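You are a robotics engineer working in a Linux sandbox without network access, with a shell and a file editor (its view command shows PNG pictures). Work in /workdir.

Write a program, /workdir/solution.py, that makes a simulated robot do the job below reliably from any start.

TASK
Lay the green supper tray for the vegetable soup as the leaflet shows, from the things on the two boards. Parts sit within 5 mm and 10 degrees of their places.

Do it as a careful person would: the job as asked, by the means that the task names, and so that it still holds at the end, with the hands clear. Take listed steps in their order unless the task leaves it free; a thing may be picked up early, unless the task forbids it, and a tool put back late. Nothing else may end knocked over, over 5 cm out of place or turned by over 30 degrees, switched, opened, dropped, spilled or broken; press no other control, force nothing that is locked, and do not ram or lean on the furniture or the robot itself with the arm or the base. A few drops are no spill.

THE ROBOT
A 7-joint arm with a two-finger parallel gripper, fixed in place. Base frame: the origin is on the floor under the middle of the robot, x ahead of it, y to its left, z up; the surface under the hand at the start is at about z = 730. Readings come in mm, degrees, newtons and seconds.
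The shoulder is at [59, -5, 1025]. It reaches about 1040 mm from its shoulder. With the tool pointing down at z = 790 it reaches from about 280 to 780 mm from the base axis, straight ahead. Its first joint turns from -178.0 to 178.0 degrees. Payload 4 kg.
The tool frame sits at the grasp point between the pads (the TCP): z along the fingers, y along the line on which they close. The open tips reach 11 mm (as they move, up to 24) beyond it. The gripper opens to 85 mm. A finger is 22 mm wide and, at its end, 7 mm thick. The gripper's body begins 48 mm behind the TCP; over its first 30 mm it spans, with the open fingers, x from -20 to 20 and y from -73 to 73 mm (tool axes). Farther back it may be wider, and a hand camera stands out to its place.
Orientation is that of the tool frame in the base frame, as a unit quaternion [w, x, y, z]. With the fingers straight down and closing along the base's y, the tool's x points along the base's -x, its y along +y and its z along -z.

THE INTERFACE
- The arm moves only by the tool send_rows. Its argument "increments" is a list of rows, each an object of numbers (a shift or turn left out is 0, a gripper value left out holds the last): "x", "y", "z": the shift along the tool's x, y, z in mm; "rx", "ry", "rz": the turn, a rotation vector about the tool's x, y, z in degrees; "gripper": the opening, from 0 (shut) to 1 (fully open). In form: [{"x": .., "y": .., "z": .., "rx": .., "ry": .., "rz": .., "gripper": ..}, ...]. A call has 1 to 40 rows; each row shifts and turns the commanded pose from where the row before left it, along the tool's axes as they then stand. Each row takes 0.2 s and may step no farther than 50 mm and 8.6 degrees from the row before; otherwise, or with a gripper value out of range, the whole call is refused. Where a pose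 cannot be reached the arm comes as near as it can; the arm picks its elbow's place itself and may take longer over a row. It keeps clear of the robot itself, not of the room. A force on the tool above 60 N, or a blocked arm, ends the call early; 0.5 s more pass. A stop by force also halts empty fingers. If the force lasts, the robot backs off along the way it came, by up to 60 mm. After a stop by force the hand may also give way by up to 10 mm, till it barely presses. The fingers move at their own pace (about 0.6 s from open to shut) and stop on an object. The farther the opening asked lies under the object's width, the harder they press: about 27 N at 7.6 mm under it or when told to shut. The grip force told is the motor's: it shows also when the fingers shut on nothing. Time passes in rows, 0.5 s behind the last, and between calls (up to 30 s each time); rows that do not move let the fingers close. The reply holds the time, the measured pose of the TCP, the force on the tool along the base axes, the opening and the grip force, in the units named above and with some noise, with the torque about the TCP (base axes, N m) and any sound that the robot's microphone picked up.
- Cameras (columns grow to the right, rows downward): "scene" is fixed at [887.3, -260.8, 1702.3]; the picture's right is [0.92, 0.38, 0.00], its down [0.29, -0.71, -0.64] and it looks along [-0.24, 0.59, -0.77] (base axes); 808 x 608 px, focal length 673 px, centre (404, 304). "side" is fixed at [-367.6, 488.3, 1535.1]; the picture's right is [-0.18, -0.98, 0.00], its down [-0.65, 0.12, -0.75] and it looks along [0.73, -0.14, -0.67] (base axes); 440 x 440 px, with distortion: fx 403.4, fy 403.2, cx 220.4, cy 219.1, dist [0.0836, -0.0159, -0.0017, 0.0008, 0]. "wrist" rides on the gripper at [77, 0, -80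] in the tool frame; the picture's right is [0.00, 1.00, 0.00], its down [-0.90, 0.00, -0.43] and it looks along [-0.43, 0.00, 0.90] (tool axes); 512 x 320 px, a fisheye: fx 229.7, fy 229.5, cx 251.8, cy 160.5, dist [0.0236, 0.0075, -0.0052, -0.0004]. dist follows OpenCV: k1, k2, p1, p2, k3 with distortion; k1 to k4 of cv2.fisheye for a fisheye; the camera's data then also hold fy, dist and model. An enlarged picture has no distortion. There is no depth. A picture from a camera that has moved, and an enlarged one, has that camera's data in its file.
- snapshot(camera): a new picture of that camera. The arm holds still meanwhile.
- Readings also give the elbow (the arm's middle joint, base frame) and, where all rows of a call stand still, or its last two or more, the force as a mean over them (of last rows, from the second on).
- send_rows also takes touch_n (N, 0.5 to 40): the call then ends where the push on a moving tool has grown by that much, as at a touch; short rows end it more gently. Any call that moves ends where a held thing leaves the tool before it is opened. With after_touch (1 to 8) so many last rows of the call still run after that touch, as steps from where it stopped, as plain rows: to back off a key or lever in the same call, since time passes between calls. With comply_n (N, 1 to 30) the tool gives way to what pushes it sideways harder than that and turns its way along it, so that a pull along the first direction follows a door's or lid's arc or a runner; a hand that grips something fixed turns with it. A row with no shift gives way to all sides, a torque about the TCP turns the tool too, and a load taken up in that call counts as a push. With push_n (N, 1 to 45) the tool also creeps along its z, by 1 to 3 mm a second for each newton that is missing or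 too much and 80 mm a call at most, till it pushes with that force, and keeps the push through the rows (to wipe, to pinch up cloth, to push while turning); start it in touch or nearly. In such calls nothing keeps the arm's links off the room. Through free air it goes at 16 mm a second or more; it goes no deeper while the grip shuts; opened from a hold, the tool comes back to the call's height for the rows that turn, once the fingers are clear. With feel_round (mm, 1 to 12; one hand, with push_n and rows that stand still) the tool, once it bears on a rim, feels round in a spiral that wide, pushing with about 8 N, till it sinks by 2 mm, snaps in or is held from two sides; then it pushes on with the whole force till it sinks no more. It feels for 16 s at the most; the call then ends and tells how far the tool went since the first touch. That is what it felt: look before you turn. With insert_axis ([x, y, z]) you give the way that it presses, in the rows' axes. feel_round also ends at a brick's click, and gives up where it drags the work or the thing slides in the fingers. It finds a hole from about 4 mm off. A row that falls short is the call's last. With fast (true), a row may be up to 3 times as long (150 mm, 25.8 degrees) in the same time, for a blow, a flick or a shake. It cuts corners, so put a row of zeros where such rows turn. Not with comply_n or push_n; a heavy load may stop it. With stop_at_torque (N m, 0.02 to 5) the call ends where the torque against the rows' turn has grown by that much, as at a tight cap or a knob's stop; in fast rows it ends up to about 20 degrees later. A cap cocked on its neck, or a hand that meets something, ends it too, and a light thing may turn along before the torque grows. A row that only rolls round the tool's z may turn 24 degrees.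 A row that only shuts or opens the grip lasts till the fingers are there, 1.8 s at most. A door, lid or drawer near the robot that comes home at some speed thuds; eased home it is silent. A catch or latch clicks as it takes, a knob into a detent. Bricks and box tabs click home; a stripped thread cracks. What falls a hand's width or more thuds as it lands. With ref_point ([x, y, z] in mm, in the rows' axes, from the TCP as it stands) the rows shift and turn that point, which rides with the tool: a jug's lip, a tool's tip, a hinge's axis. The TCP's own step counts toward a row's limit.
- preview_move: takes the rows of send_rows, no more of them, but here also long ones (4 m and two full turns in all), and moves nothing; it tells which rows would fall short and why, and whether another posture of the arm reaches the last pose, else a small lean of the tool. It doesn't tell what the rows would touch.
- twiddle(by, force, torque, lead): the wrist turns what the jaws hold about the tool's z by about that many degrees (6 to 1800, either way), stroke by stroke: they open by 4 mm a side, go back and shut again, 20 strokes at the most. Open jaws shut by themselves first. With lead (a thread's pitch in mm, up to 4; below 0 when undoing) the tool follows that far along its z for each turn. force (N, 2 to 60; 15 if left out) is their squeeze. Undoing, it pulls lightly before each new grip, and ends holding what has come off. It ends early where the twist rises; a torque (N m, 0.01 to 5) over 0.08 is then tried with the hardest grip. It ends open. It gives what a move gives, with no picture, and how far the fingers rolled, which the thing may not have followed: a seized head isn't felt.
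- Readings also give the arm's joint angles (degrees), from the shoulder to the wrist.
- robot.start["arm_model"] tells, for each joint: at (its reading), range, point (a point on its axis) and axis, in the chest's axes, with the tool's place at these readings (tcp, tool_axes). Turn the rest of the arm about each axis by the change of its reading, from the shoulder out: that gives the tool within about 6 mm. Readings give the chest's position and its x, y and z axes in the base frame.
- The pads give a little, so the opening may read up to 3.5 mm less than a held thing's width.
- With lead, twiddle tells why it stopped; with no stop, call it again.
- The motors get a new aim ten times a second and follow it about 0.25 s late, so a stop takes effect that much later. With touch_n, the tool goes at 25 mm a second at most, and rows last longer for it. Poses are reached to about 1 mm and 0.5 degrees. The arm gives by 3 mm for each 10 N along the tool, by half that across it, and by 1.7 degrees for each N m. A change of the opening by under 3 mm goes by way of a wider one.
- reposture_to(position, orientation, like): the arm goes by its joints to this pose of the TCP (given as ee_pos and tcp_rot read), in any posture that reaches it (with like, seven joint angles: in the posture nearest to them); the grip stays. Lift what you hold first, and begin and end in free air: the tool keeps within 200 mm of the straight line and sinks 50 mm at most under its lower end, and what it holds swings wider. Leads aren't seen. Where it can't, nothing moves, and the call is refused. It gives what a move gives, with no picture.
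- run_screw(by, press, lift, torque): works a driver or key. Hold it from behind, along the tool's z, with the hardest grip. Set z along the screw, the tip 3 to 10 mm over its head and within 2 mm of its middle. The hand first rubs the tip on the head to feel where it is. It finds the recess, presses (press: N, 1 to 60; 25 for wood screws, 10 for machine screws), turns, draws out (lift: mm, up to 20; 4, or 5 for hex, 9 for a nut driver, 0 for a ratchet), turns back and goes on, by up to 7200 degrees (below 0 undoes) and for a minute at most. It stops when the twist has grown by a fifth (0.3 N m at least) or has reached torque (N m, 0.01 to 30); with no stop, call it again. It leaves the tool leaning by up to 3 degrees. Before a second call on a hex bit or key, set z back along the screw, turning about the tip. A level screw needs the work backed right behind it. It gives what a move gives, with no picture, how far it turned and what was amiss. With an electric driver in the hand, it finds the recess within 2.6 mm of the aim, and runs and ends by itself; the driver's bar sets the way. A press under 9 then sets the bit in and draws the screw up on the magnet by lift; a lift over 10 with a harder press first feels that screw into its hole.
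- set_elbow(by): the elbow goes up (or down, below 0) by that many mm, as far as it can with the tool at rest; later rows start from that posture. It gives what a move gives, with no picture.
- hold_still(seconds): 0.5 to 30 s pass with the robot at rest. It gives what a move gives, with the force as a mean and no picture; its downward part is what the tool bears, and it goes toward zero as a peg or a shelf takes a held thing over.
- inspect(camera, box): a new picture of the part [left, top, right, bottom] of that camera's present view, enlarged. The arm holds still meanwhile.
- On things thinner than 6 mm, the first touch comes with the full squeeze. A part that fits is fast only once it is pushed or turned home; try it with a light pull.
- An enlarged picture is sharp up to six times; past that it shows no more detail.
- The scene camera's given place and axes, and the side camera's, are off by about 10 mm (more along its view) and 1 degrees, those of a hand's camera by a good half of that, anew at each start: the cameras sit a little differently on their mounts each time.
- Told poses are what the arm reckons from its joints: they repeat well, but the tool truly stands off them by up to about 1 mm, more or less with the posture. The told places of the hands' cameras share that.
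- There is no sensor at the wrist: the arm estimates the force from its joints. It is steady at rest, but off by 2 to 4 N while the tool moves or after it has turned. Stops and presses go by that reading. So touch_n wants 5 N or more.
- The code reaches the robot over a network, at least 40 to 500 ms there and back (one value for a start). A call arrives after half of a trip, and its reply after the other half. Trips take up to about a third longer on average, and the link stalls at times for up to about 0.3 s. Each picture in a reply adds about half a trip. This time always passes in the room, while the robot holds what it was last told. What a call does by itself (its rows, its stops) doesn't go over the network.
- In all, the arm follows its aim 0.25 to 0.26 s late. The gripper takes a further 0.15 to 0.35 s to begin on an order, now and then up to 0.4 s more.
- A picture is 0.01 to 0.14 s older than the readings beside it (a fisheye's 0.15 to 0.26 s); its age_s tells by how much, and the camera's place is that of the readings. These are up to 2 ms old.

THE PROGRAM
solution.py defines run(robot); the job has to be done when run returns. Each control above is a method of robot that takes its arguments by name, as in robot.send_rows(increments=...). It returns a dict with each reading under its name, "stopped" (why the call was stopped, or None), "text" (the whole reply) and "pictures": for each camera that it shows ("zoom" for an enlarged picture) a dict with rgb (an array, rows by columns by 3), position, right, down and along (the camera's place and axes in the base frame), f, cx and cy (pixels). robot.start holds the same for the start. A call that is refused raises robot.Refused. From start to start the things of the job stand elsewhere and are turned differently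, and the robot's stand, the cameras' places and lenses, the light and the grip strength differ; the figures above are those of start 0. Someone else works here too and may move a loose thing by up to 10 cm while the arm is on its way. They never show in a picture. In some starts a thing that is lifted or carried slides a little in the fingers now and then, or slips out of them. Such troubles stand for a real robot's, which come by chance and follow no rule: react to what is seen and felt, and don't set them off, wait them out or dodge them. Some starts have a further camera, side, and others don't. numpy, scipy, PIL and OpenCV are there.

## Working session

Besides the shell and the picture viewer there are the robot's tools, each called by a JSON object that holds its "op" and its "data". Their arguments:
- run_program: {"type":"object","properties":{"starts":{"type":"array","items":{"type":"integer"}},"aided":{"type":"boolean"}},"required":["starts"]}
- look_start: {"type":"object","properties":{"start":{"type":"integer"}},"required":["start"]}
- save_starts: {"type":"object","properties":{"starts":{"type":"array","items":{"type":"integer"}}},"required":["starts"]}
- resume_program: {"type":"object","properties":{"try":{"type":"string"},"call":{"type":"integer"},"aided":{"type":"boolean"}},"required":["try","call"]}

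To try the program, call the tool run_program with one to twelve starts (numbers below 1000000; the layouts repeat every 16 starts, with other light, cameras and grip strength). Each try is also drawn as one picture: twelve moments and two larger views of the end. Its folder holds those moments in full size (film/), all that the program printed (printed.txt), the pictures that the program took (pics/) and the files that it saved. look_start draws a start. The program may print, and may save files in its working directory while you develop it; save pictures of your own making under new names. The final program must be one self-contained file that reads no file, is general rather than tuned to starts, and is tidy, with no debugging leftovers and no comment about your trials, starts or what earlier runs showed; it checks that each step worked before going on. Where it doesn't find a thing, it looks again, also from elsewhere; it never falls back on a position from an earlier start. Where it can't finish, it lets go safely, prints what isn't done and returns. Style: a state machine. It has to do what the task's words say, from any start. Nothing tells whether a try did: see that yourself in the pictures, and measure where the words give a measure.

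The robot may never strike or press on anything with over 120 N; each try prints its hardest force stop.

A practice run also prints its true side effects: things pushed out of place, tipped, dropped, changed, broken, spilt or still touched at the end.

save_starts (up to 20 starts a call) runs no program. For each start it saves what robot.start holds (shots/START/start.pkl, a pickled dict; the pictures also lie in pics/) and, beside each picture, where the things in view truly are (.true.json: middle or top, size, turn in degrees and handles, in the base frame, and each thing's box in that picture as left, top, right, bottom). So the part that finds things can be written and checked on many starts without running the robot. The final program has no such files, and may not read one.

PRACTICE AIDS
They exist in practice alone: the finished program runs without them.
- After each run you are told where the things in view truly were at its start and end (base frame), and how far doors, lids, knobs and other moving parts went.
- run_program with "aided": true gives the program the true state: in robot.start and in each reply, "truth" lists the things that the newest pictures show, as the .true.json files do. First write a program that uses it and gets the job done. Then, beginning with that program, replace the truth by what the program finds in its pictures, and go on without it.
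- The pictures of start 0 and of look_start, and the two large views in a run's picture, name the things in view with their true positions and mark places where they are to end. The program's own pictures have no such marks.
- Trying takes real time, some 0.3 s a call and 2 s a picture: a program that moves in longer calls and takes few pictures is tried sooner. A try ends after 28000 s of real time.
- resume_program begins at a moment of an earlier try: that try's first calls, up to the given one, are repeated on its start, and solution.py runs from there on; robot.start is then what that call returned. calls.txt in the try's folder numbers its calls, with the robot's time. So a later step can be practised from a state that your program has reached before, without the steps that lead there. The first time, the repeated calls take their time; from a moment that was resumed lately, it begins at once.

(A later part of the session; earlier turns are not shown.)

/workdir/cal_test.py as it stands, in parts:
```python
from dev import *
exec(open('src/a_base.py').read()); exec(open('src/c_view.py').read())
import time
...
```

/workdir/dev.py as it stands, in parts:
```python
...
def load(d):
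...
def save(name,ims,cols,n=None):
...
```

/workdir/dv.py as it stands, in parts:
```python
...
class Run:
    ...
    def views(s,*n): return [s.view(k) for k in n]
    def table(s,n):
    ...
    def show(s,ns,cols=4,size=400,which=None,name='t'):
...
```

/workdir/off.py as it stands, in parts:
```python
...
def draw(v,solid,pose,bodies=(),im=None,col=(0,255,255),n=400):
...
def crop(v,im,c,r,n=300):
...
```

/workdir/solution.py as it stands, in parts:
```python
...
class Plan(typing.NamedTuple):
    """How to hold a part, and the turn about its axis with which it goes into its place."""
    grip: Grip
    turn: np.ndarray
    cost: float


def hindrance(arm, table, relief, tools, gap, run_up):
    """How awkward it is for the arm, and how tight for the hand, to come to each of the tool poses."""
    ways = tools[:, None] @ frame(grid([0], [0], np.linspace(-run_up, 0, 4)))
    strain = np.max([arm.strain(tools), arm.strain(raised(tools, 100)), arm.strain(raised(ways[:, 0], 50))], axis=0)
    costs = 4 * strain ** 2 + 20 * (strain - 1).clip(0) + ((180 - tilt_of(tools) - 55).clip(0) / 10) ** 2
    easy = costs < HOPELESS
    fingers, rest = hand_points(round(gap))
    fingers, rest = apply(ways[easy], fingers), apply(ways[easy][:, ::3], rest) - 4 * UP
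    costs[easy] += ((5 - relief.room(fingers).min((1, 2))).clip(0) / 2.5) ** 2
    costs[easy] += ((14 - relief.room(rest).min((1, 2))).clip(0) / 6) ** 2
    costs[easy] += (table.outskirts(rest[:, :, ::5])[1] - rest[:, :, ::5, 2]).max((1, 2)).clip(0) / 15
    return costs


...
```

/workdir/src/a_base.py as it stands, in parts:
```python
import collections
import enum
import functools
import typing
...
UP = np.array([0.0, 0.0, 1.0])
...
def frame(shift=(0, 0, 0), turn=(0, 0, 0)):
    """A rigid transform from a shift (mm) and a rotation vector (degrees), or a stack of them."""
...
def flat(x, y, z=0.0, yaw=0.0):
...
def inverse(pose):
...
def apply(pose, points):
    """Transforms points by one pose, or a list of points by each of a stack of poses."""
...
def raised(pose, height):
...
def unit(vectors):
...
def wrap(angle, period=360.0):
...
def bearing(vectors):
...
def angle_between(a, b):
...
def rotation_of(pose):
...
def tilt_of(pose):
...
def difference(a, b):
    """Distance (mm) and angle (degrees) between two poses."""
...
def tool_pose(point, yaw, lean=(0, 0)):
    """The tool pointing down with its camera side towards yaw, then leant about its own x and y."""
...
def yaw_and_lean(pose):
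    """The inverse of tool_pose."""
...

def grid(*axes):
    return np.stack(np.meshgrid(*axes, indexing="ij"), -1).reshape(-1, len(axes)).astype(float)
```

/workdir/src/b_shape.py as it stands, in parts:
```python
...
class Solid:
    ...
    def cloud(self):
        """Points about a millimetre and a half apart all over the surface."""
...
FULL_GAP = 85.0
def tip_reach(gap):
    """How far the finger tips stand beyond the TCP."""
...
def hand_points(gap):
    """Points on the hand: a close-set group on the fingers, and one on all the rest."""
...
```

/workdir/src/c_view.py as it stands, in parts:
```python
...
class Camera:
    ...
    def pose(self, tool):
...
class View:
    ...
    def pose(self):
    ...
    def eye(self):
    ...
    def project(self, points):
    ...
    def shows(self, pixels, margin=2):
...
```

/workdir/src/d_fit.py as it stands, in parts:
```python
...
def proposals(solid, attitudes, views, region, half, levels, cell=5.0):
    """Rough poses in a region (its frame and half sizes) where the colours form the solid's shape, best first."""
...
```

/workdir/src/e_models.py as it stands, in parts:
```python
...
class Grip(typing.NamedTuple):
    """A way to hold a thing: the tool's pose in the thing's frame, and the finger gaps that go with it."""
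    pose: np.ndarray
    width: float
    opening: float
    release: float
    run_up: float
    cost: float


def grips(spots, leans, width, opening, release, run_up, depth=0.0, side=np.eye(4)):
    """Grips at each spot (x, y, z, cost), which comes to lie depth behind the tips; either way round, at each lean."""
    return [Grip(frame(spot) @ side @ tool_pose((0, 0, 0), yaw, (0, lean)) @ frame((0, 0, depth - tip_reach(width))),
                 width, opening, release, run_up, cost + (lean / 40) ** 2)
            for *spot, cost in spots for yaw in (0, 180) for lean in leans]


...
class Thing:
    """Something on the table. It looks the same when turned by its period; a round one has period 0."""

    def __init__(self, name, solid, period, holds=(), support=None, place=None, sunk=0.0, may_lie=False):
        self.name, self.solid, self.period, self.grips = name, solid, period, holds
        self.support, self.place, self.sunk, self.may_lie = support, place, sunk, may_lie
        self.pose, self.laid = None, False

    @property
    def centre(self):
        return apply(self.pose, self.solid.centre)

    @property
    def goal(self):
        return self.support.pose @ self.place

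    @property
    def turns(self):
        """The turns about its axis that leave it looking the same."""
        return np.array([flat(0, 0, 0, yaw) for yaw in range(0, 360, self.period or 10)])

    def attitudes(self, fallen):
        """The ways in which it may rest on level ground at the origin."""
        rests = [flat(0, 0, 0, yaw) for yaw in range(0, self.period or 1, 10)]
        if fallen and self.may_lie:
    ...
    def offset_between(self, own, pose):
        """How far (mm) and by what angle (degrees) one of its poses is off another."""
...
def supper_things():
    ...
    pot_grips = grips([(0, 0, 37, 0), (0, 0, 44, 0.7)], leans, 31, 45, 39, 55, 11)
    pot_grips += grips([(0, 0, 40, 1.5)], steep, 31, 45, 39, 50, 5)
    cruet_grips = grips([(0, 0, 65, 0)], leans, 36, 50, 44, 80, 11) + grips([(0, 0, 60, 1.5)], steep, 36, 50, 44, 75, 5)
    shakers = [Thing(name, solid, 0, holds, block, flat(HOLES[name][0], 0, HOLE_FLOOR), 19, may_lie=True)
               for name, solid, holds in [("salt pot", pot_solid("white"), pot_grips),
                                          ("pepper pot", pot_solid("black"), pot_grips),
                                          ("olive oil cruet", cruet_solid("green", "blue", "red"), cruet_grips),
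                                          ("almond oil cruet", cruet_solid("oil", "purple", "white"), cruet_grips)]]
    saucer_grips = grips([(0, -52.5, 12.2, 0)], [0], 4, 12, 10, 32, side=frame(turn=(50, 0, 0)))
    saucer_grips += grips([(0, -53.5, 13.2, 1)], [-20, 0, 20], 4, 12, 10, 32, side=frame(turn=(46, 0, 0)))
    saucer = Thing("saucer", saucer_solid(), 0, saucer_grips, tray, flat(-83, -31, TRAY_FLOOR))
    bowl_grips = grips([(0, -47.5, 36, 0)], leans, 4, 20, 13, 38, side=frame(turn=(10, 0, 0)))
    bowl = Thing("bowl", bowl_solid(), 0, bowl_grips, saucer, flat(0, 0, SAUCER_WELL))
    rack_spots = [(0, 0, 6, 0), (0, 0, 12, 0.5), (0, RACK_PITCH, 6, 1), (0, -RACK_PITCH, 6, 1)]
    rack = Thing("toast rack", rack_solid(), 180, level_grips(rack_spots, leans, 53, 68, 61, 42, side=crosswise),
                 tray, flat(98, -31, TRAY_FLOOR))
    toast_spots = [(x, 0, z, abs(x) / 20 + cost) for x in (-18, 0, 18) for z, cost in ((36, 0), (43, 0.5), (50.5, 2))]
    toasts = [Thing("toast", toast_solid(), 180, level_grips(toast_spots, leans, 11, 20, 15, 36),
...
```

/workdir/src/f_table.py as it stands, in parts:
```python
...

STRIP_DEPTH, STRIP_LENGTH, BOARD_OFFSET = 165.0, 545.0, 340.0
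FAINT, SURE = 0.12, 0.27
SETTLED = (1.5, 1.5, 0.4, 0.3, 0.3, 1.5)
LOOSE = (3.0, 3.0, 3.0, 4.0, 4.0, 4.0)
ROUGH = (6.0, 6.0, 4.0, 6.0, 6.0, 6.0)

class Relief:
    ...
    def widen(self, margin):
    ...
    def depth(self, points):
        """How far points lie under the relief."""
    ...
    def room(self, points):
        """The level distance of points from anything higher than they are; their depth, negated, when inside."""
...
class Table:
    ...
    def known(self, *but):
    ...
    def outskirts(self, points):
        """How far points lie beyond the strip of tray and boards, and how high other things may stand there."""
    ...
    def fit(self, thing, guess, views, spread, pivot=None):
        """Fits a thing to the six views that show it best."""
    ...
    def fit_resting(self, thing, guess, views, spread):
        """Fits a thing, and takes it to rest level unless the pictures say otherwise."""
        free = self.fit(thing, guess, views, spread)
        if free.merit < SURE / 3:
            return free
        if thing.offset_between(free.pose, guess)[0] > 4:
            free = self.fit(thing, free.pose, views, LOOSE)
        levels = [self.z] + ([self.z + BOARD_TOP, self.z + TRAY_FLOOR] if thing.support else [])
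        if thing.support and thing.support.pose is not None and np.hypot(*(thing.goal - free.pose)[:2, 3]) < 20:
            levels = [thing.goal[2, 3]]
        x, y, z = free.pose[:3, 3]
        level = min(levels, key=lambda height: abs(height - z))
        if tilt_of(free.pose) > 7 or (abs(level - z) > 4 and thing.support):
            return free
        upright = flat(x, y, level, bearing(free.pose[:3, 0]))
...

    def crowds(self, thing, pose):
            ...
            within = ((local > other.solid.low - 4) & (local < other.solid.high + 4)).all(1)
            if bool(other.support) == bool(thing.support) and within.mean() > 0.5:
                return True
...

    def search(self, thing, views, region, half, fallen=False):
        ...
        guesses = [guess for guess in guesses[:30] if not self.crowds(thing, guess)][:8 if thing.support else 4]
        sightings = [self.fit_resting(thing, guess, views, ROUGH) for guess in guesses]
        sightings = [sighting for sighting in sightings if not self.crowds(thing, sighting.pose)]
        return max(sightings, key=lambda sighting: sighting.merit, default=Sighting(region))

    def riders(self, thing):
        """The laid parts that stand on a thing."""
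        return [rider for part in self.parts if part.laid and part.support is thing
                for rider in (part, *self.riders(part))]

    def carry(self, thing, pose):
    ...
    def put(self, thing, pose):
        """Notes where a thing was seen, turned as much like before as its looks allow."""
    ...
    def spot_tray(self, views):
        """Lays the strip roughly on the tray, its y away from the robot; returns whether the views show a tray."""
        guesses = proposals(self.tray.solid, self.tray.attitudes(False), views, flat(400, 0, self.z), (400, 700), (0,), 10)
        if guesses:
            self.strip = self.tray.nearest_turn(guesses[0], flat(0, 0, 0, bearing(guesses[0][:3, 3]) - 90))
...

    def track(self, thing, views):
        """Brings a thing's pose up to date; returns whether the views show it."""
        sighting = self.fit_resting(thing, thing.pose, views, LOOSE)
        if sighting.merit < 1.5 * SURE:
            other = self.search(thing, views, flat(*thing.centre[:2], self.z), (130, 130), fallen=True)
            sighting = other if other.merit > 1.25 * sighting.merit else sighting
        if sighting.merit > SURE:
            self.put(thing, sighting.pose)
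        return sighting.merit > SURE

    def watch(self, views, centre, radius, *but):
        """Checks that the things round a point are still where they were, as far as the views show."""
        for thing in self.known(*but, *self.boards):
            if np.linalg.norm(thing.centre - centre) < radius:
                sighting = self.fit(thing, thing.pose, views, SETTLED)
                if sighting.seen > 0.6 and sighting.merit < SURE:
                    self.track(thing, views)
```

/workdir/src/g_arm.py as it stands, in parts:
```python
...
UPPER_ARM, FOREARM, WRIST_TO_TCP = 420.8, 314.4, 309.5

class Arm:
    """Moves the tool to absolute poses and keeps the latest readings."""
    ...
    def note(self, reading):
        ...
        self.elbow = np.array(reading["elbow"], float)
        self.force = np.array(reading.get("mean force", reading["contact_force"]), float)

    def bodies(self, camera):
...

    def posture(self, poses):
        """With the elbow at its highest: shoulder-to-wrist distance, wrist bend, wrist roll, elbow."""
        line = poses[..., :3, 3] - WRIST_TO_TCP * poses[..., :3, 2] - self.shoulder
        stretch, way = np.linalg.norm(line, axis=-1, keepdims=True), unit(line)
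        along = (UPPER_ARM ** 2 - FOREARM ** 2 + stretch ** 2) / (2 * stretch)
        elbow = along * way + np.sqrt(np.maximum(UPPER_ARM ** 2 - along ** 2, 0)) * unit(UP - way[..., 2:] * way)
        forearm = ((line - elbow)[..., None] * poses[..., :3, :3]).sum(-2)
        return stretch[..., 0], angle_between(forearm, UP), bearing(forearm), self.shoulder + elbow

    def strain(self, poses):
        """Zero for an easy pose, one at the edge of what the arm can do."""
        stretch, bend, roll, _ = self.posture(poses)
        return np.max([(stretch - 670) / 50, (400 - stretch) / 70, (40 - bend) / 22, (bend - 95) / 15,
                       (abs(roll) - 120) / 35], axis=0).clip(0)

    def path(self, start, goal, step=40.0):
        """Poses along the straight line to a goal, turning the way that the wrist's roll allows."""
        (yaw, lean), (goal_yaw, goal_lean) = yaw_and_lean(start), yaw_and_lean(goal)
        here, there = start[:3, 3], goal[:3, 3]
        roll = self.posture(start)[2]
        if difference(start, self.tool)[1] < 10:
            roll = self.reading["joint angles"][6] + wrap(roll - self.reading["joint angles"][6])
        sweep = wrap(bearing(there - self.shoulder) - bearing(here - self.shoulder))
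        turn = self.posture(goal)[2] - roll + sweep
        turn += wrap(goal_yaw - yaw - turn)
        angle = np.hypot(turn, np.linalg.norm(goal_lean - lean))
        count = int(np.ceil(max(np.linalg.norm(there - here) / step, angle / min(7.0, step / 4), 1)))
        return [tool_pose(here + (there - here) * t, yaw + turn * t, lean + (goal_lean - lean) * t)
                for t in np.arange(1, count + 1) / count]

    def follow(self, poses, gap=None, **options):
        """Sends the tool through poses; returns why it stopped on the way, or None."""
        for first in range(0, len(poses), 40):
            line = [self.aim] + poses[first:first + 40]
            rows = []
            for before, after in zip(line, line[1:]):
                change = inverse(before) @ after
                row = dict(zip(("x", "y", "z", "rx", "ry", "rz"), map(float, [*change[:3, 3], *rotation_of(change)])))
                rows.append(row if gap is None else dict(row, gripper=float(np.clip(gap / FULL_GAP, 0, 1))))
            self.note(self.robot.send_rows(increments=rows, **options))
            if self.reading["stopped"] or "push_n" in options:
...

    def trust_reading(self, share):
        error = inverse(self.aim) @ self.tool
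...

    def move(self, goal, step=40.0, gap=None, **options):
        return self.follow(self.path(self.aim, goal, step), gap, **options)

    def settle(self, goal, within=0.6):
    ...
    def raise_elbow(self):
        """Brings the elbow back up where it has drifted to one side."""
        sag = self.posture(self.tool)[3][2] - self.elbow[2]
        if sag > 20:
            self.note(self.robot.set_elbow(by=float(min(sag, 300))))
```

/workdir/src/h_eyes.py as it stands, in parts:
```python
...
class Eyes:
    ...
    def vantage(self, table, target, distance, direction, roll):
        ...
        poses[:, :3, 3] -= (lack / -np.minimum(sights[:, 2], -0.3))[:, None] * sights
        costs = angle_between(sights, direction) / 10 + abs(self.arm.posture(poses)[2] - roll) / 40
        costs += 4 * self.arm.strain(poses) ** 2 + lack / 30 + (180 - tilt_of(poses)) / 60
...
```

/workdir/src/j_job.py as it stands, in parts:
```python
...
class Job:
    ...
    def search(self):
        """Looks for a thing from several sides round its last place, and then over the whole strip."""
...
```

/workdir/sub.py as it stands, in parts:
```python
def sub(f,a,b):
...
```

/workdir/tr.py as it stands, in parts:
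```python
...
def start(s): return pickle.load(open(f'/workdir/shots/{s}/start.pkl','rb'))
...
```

View /workdir/viz/t.png

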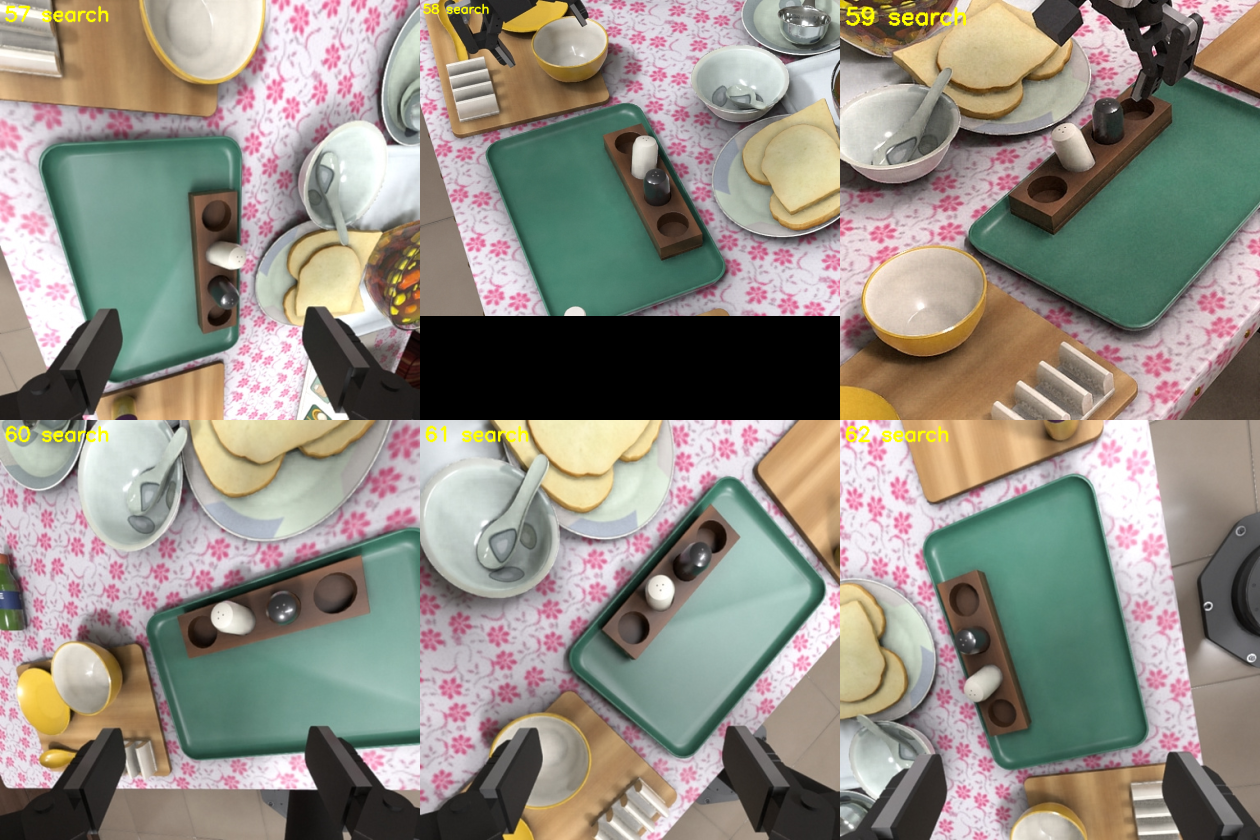

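```bash
cd /workdir; cat > a.py <<'E'
from dv import *
r=Run('013_start0'); tb=r.table(76); c=np.array((321,827,748.)); t=tb.parts[3]
ns=[n for n in range(63,77)]
V=r.views(*ns); s=tb.search(t,V,tb.strip@flat(0,50),(640,280),True); print(s.support,s.fill,s.seen)
ims=[]
for v in V:
    if v.shows(v.project(c)):
        im=crop(v,draw(v,t.solid,s.pose,n=120),c,90,300); cv2.putText(im,f"{v.n} {v.camera.name}",(5,25),0,.8,(255,255,0),2); ims.append(im); f=fit(t.solid,s.pose,[v],[],SETTLED); print(v.n,round(f.support,2),round(f.fill,2))
save('t',ims,4,300)
E
python3 a.py
```

```text
0.17228343414822922 0.2563403347808477 5.3390187046901065
65 0.17 0.25
68 0.23 0.32
71 0.17 0.25
74 0.17 0.18
75 0.19 0.32
```

View /workdir/viz/t.png

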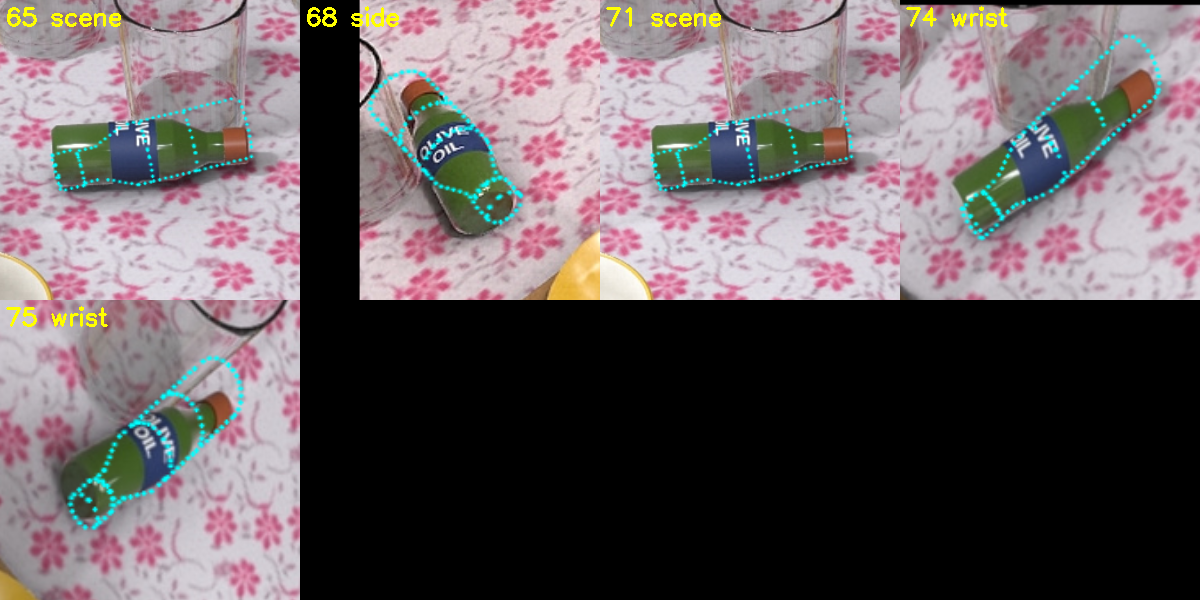

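```bash
cd /workdir; cat sub.py; cp -r src /tmp/src_0230; cat > a.py <<'E'
from sub import sub
# ---- models
sub('e_models.py','''    """A way to hold a thing: the tool's pose in the thing's frame, and the finger gaps that go with it."""
    pose: np.ndarray
''','''    """A way to hold a thing: the tool's pose in its frame as it stands and as it hangs, and the finger gaps."""
    pose: np.ndarray
    hanging: np.ndarray
''')
sub('e_models.py','''def grips(spots, leans, width, opening, release, run_up, depth=0.0, side=np.eye(4)):
    """Grips at each spot (x, y, z, cost), which comes to lie depth behind the tips; either way round, at each lean."""
    return [Grip(frame(spot) @ side @ tool_pose((0, 0, 0), yaw, (0, lean)) @ frame((0, 0, depth - tip_reach(width))),
                 width, opening, release, run_up, cost + (lean / 40) ** 2)
''','''def grips(spots, leans, width, opening, release, run_up, depth=0.0, side=np.eye(4), sag=0.0):
    """Grips at each spot (x, y, z, cost), which comes to lie depth behind the tips; either way round, at each lean."""
    back = frame((0, 0, depth - tip_reach(width)))
    return [Grip(*frame(spot, [(0, 0, 0), (sag, 0, 0)]) @ side @ tool_pose((0, 0, 0), yaw, (0, lean)) @ back,
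                 width, opening, release, run_up, cost + (lean / 40) ** 2)
''')
sub('e_models.py','''        self.pose, self.laid = None, False
''','''        self.pose, self.aside, self.laid = None, None, False
''')
sub('e_models.py','''    @property
    def goal(self):
        return self.support.pose @ self.place
''','''    @property
    def seat(self):
        """Its place on what it is to stand on."""
        return self.support.pose @ self.place

    @property
    def goal(self):
        return self.seat if self.aside is None else self.aside
''')
sub('e_models.py','''side=frame(turn=(50, 0, 0)))''','''side=frame(turn=(50, 0, 0)), sag=7.5)''')
sub('e_models.py','''side=frame(turn=(46, 0, 0)))''','''side=frame(turn=(46, 0, 0)), sag=11.5)''')
# ---- table
sub('f_table.py','''SETTLED = (1.5, 1.5, 0.4, 0.3, 0.3, 1.5)
''','''SETTLED = (1.5, 1.5, 0.4, 0.3, 0.3, 1.5)
SHIFTED = (4.0, 4.0, 0.7, 1.0, 1.0, 4.0)
''')
sub('f_table.py','''np.hypot(*(thing.goal - free.pose)[:2, 3]) < 20:
            levels = [thing.goal[2, 3]]''','''np.hypot(*(thing.seat - free.pose)[:2, 3]) < 20:
            levels = [thing.seat[2, 3]]''')
sub('f_table.py','''            if bool(other.support) == bool(thing.support) and within.mean() > 0.5:''','''            if bool(other.support) == bool(thing.support) and other.support is not thing and within.mean() > 0.5:''')
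sub('f_table.py','''        sightings = [self.fit_resting(thing, guess, views, ROUGH) for guess in guesses]
''','''        end_for_end = frame(thing.solid.centre, (0, 180, 0)) @ frame(-thing.solid.centre)
        guesses += [guess @ end_for_end for guess in guesses if tilt_of(guess) > 45]
        sightings = [self.fit_resting(thing, guess, views, ROUGH) for guess in guesses]
''')
sub('f_table.py','''        """The laid parts that stand on a thing."""
        return [rider for part in self.parts if part.laid and part.support is thing
                for rider in (part, *self.riders(part))]
''','''        """The parts that stand on a thing at about their places, and those that stand on them."""
        seated = [part for part in self.known() if part.support is thing and thing.pose is not None
                  and difference(part.pose, part.seat)[0] < 12]
        return [rider for part in seated for rider in (part, *self.riders(part))]
''')
s=open('src/f_table.py').read(); i=s.index('    def track(self')
open('src/f_table.py','w').write(s[:i]+'''    def track(self, thing, views):
        """Brings a thing's pose up to date; returns whether the views show it, however faintly under its riders."""
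        sighting = self.fit_resting(thing, thing.pose, views, LOOSE)
        shown = sighting.merit > (0.6 * SURE if self.riders(thing) else SURE)
        if sighting.merit < 1.5 * SURE:
            other = self.search(thing, views, flat(*thing.centre[:2], self.z), (130, 130), fallen=True)
            if other.merit > max(SURE, 1.25 * sighting.merit) and other.seen > 0.6:
                sighting, shown = other, True
        if shown:
            self.put(thing, sighting.pose)
        return shown

    def is_gone(self, thing, views, slack=3.0):
        """Whether views that ought to show a thing do not; follows it where it has moved by more than slack."""
        sighting = self.fit(thing, thing.pose, views, SETTLED)
        in_doubt = sighting.merit < SURE or thing.offset_between(sighting.pose, thing.pose)[0] > slack
        return sighting.seen > 0.6 and in_doubt and not self.track(thing, views)

    def watch(self, views, centre, radius, *but):
        """Follows the things round a point that have moved, as far as the views show."""
        for thing in self.known(*but, *self.boards):
            if np.linalg.norm(thing.centre - centre) < radius:
                self.is_gone(thing, views)


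''')
sub('f_table.py','''        guesses = proposals(self.tray.solid, self.tray.attitudes(False), views, flat(400, 0, self.z), (400, 700), (0,), 10)
''','''        region = flat(400, 0, self.z)
        guesses = proposals(self.tray.solid, self.tray.attitudes(False), views, region, (400, 700), (0,), 10)
''')
# ---- geometry
sub('a_base.py','''def grid(*axes):''','''def line_of_poses(start, goal, step, turn=0.0):
    """Tool poses along the straight line to a goal; of the ways round to its yaw, they take the nearest to turn."""
    (yaw, lean), (goal_yaw, goal_lean) = yaw_and_lean(start), yaw_and_lean(goal)
    here, there = start[:3, 3], goal[:3, 3]
    turn += wrap(goal_yaw - yaw - turn)
    angle = np.hypot(turn, np.linalg.norm(goal_lean - lean))
    count = int(np.ceil(max(np.linalg.norm(there - here) / step, angle / min(7.0, step / 3.5), 1)))
    return [tool_pose(here + (there - here) * t, yaw + turn * t, lean + (goal_lean - lean) * t)
            for t in np.arange(1, count + 1) / count]


def grid(*axes):''')
# ---- arm
s=open('src/g_arm.py').read(); i=s.index('    def posture(self'); j=s.index('    def trust_reading')
s=s[:i]+'''    def posture(self, poses):
        """The arm's posture at tool poses, with the elbow at its highest."""
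        line = poses[..., :3, 3] - WRIST_TO_TCP * poses[..., :3, 2] - self.shoulder
        stretch, way = np.linalg.norm(line, axis=-1, keepdims=True), unit(line)
        along = (UPPER_ARM ** 2 - FOREARM ** 2 + stretch ** 2) / (2 * stretch)
        elbow = along * way + np.sqrt(np.maximum(UPPER_ARM ** 2 - along ** 2, 0)) * unit(UP - way[..., 2:] * way)
        forearm = ((line - elbow)[..., None] * poses[..., :3, :3]).sum(-2)
        twist = angle_between(np.cross(elbow, line), np.cross(line - elbow, poses[..., :3, 2]))
        return Posture(stretch[..., 0], twist, angle_between(forearm, UP), bearing(forearm), self.shoulder + elbow)

    def strain(self, poses):
        """Zero for an easy pose, one at the edge of what the arm can do."""
        stretch, twist, bend, roll, _ = self.posture(poses)
        return np.max([(stretch - 670) / 50, (400 - stretch) / 70, (twist - 105) / 40, (40 - bend) / 22,
                       (bend - 95) / 15, (abs(roll) - 120) / 35], axis=0).clip(0)

    def is_wound(self):
        """Whether the wrist has flipped over, or a joint has wound up nearly to its end."""
        _, _, swivel, _, twist, bend, roll = self.reading["joint angles"]
        return bend < 0 or abs(swivel) > 70 or abs(twist) > 155 or abs(roll) > 170

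    def path(self, start, goal, step):
        """Poses from a start to a goal, turning the way that the wrist's roll allows."""
        sweep = wrap(bearing(goal[:3, 3] - self.shoulder) - bearing(start[:3, 3] - self.shoulder))
        roll = self.posture(start).roll
        if difference(start, self.tool)[1] < 10 and abs(self.roll) > 120:
            roll = self.roll + wrap(roll - self.roll)
        return np.array([start] + line_of_poses(start, goal, step, self.posture(goal).roll - roll + sweep))

    def follow(self, poses, gap=None, **options):
        """Sends the tool through poses; returns why it stopped on the way, or None."""
        for first in range(0, len(poses), 40):
            line = [self.aim] + poses[first:first + 40]
            rows = []
            for before, after in zip(line, line[1:]):
                change = inverse(before) @ after
                row = dict(zip(("x", "y", "z", "rx", "ry", "rz"), map(float, [*change[:3, 3], *rotation_of(change)])))
                rows.append(row if gap is None else dict(row, gripper=float(np.clip(gap / FULL_GAP, 0, 1))))
            self.note(self.robot.send_rows(increments=rows, **options))
            distance, angle = difference(line[-1], self.tool)
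            if self.reading["stopped"] or distance > 8 or angle > 4:
                self.aim = self.tool.copy()
                return self.reading["stopped"] or "fell short"
            self.aim = line[-1]
            self.trust_reading(0.25)
        return None

'''+s[j:]
open('src/g_arm.py','w').write(s)
sub('g_arm.py','''class Arm:''','''class Posture(typing.NamedTuple):
    """The distance from shoulder to wrist, the angles of the last three joints, and the elbow's place."""
    stretch: np.ndarray
    twist: np.ndarray
    bend: np.ndarray
    roll: np.ndarray
    elbow: np.ndarray


class Arm:''')
sub('g_arm.py','''        self.force = np.array(reading.get("mean force", reading["contact_force"]), float)
''','''        self.roll = reading["joint angles"][6]
''')
sub('g_arm.py','''    def move(self, goal, step=40.0, gap=None, **options):
        return self.follow(self.path(self.aim, goal, step), gap, **options)
''','''    def move(self, goal, step=40.0, **options):
        return self.follow(line_of_poses(self.aim, goal, step), **options)

    def rise_to(self, height):
        self.move(raised(self.aim, max(height - self.aim[2, 3], 0)))
''')
sub('g_arm.py','''        sag = self.posture(self.tool)[3][2] - self.elbow[2]
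        if sag > 20:
            self.note(self.robot.set_elbow(by=float(min(sag, 300))))
''','''        sag = self.posture(self.tool).elbow[2] - self.elbow[2]
        if sag > 20:
            self.note(self.robot.set_elbow(by=float(min(sag, 300))))

    def unwind(self, point):
        """Goes by the joints to the plainest posture with the tool at a point, pointing down."""
        yaw = float(bearing(point - self.shoulder))
        x, y, z, w = Rotation.from_matrix(tool_pose(point, yaw)[:3, :3]).as_quat().tolist()
        with contextlib.suppress(self.robot.Refused):
            self.note(self.robot.reposture_to(position=point.tolist(), orientation=[w, x, y, z],
                                              like=[yaw, 17, 0, 90, 0, 73, 0]))
            self.aim = self.tool.copy()
''')
sub('a_base.py','import collections\n','import collections\nimport contextlib\n')
sub('h_eyes.py','self.arm.posture(poses)[2]','self.arm.posture(poses).roll')
E
python3 a.py
cat > src/i_plan.py <<'E'
# ---------------------------------------------------------------- planning

HEADROOM, CLEARANCE, HOVER = 150.0, 26.0, 14.0
HOPELESS = 30.0
DETOURS = grid([0, -45, 45, -90, 90], [0, -35, 35])


class Plan(typing.NamedTuple):
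    """How to hold a part, and the turn about its axis with which it goes into its place."""
    grip: Grip
    turn: np.ndarray
    cost: float


def strain_cost(strain):
    return 4 * strain ** 2 + 20 * (strain - 1).clip(0)


def hindrance(arm, table, relief, tools, gap, run_up):
    """How awkward it is for the arm, and how tight for the hand, to come to each of the tool poses."""
    ways = tools[:, None] @ frame(grid([0], [0], np.linspace(-run_up, 0, 4)))
    strain = np.max([arm.strain(tools), arm.strain(raised(tools, 100)), arm.strain(raised(ways[:, 0], 50))], axis=0)
    costs = strain_cost(strain) + ((180 - tilt_of(tools) - 55).clip(0) / 10) ** 2
    easy = costs < HOPELESS
    fingers, rest = hand_points(round(gap))
    fingers, rest = apply(ways[easy], fingers), apply(ways[easy][:, ::3], rest) - 4 * UP
    costs[easy] += ((5 - relief.room(fingers).min((1, 2))).clip(0) / 2.5) ** 2
    costs[easy] += ((14 - relief.room(rest).min((1, 2))).clip(0) / 6) ** 2
    costs[easy] += (table.outskirts(rest[:, :, ::5])[1] - rest[:, :, ::5, 2]).max((1, 2)).clip(0) / 15
    return costs


def choose_grip(arm, table, part, failed):
    """The grip that suits where a part stands, its goal and the way between, avoiding tool poses that have failed."""
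    reliefs = [table.relief(pose[:3, 3], 300, 1.5, part) for pose in (part.pose, part.goal)]
    turns, best = part.turns, Plan(part.grips[0], np.eye(4), np.inf)
    for grip in part.grips:
        if grip.cost >= best.cost:
            continue
        picks, places = part.pose @ turns @ grip.pose, part.goal @ turns @ grip.hanging
        costs = grip.cost + hindrance(arm, table, reliefs[0], picks, grip.opening, grip.run_up)[:, None]
        rolls = arm.posture(picks).roll[:, None]
        costs += abs(rolls - arm.roll) / 400
        for tool in failed:
            costs += 3 * (angle_between(picks[:, :3, :3].swapaxes(1, 2), tool[:3, :3].T).max(1) < 20)[:, None]
        if costs.min() >= best.cost:
            continue
        costs = costs + hindrance(arm, table, reliefs[1], places, grip.release, grip.run_up)
        costs += abs(rolls - arm.posture(places).roll) / 90 * (0.3 + (180 - tilt_of(places)) / 30)
        if part.period:
            costs += (angle_between((part.pose @ turns)[:, None, :3, 0], (part.goal @ turns)[:, :3, 0]) - 90).clip(0) / 20
        for i, j in zip(*np.unravel_index(costs.argsort(axis=None)[:40], costs.shape)):
            if costs[i, j] >= best.cost:
                break
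            cost = costs[i, j] + strain_cost(arm.strain(raised(arm.path(picks[i], places[j], 80), 50)).max())
            if cost < best.cost:
                turned = grip._replace(pose=turns[i] @ grip.pose, hanging=turns[i] @ grip.hanging)
                best = Plan(turned, turns[j] @ inverse(turns[i]), cost)
    return best


def high_road(arm, table, goal):
    """A line of poses on which the empty hand passes over everything, ending above a goal."""
    line = arm.path(arm.aim, goal, 40)
    points = apply(line, np.concatenate(hand_points(round(arm.gap)))[::2])
    ceiling = np.maximum(table.outskirts(points)[1] + 16, table.z + HEADROOM)
    heights = line[:, 2, 3] + (ceiling - points[..., 2]).max(1).clip(0)
    line[:, 2, 3] = np.minimum(np.maximum.accumulate(heights), np.maximum.accumulate(heights[::-1])[::-1])
    return line


def low_road(arm, table, goal, load):
    """A line of poses that keeps a load low over the table and goes round tall things, ending above a goal."""
    straight = arm.path(arm.aim, goal, 20)
    body = np.r_[np.concatenate(hand_points(round(arm.gap)))[::2],
                 apply(inverse(arm.tool) @ load.pose, load.solid.cloud[::15])]
    way = (straight[-1] - straight[0])[:3, 3]
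    relief = table.relief(straight[:, :3, 3].mean(0), abs(way).max() / 2 + 400, 4, load)
    relief.widen(16)
    rows = np.arange(len(straight))
    waves = np.sin(np.pi * np.outer(rows / rows[-1], (1, 2))) * min(np.hypot(*way[:2]) / 300, 1)

    def detour(sizes):
        line = frame(np.outer(waves @ sizes, unit(np.cross(UP, way)))) @ straight
        points = apply(line, body)
        lack = np.maximum(table.outskirts(points)[1] - points[..., 2], relief.depth(points)).max(1) + CLEARANCE
        heights = ndimage.maximum_filter1d(line[:, 2, 3] + lack.clip(0), 3)
        line[:, 2, 3] = (heights - 18 * abs(rows - rows[:, None])).max(1)
        brink = (-STRIP_FRONT - apply(inverse(table.strip), line[:, :3, 3])[:, 1]).clip(0).mean()
        return line[:, 2, 3].mean() + 2 * brink + abs(sizes).sum() / 12 + 8 * strain_cost(arm.strain(line).max()), line

    return min(map(detour, DETOURS), key=lambda choice: choice[0])[1]


def route(arm, table, goal, load=None):
    """Rows for the arm that end above a goal; load is the part in the hand."""
    line = low_road(arm, table, goal, load) if load else high_road(arm, table, goal)
    step = 30 if load else 48
    return [pose for start, end in zip([arm.aim, *line], line) for pose in line_of_poses(start, end, step)]


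E
python3 - <<'E'
from sub import sub
sub('f_table.py','STRIP_DEPTH, STRIP_LENGTH, BOARD_OFFSET = 165.0, 545.0, 340.0','STRIP_FRONT, STRIP_DEPTH, STRIP_LENGTH, BOARD_OFFSET = 90.0, 165.0, 545.0, 340.0')
E
cat plan1.py
```

```text
def sub(f,a,b):
    f='/workdir/src/'+f; s=open(f).read(); assert a in s,(f,a); open(f,'w').write(s.replace(a,b,1))
from off import *
def world(s):
    arm=Arm(FakeRobot(TR.start(s%16))); tb=Table(730.); P=pickle.load(open(f'/tmp/poses{s}.pkl','rb'))
    T=TR.truth(s%16); F=flat(*T['green supper tray']['centre'][:2],730,T['green supper tray']['yaw'])
    for t,p in zip(tb.things,P): t.pose=t.nearest_turn(p,F)
    left,right=sorted(tb.boards,key=lambda b:apply(inverse(F),b.centre)[0]); right.solid=board_solid(BOARD_SLOTS)
    tb.strip=flat(*((left.centre+tb.tray.centre+right.centre)/3)[:2],730,bearing(right.centre-left.centre))
    return arm,tb
if __name__=='__main__':
  out={}
  for s in map(int,sys.argv[1:]):
    arm,tb=world(s); t0=time.time()
    for k,p in enumerate(tb.parts):
        pl=choose_grip(arm,tb,p); A=p.pose@pl.grip.pose; B=p.goal@pl.turn@pl.grip.pose
        arm.aim=arm.tool=A; arm.gap=pl.grip.width; arm.reading=dict(arm.reading); arm.reading['joint angles']=[0]*6+[arm.posture(A)[2]]
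        R=np.array(route(arm,tb,raised(B,p.sunk+HOVER),p)); h=(R@inverse(pl.grip.pose))[:,2,3].max()-730
        out.setdefault((k,p.name),[]).append(f"{pl.cost:.1f} L{180-tilt_of(A):.0f} s{arm.strain(R).max():.1f} h{h:.0f}")
        p.pose=p.goal; p.laid=True
  out[(0,'time')]=[f'{time.time()-t0:.0f}']
  for k in out: print(k[1][:6].ljust(6),'|'.join(x.ljust(18) for x in out[k]))
```

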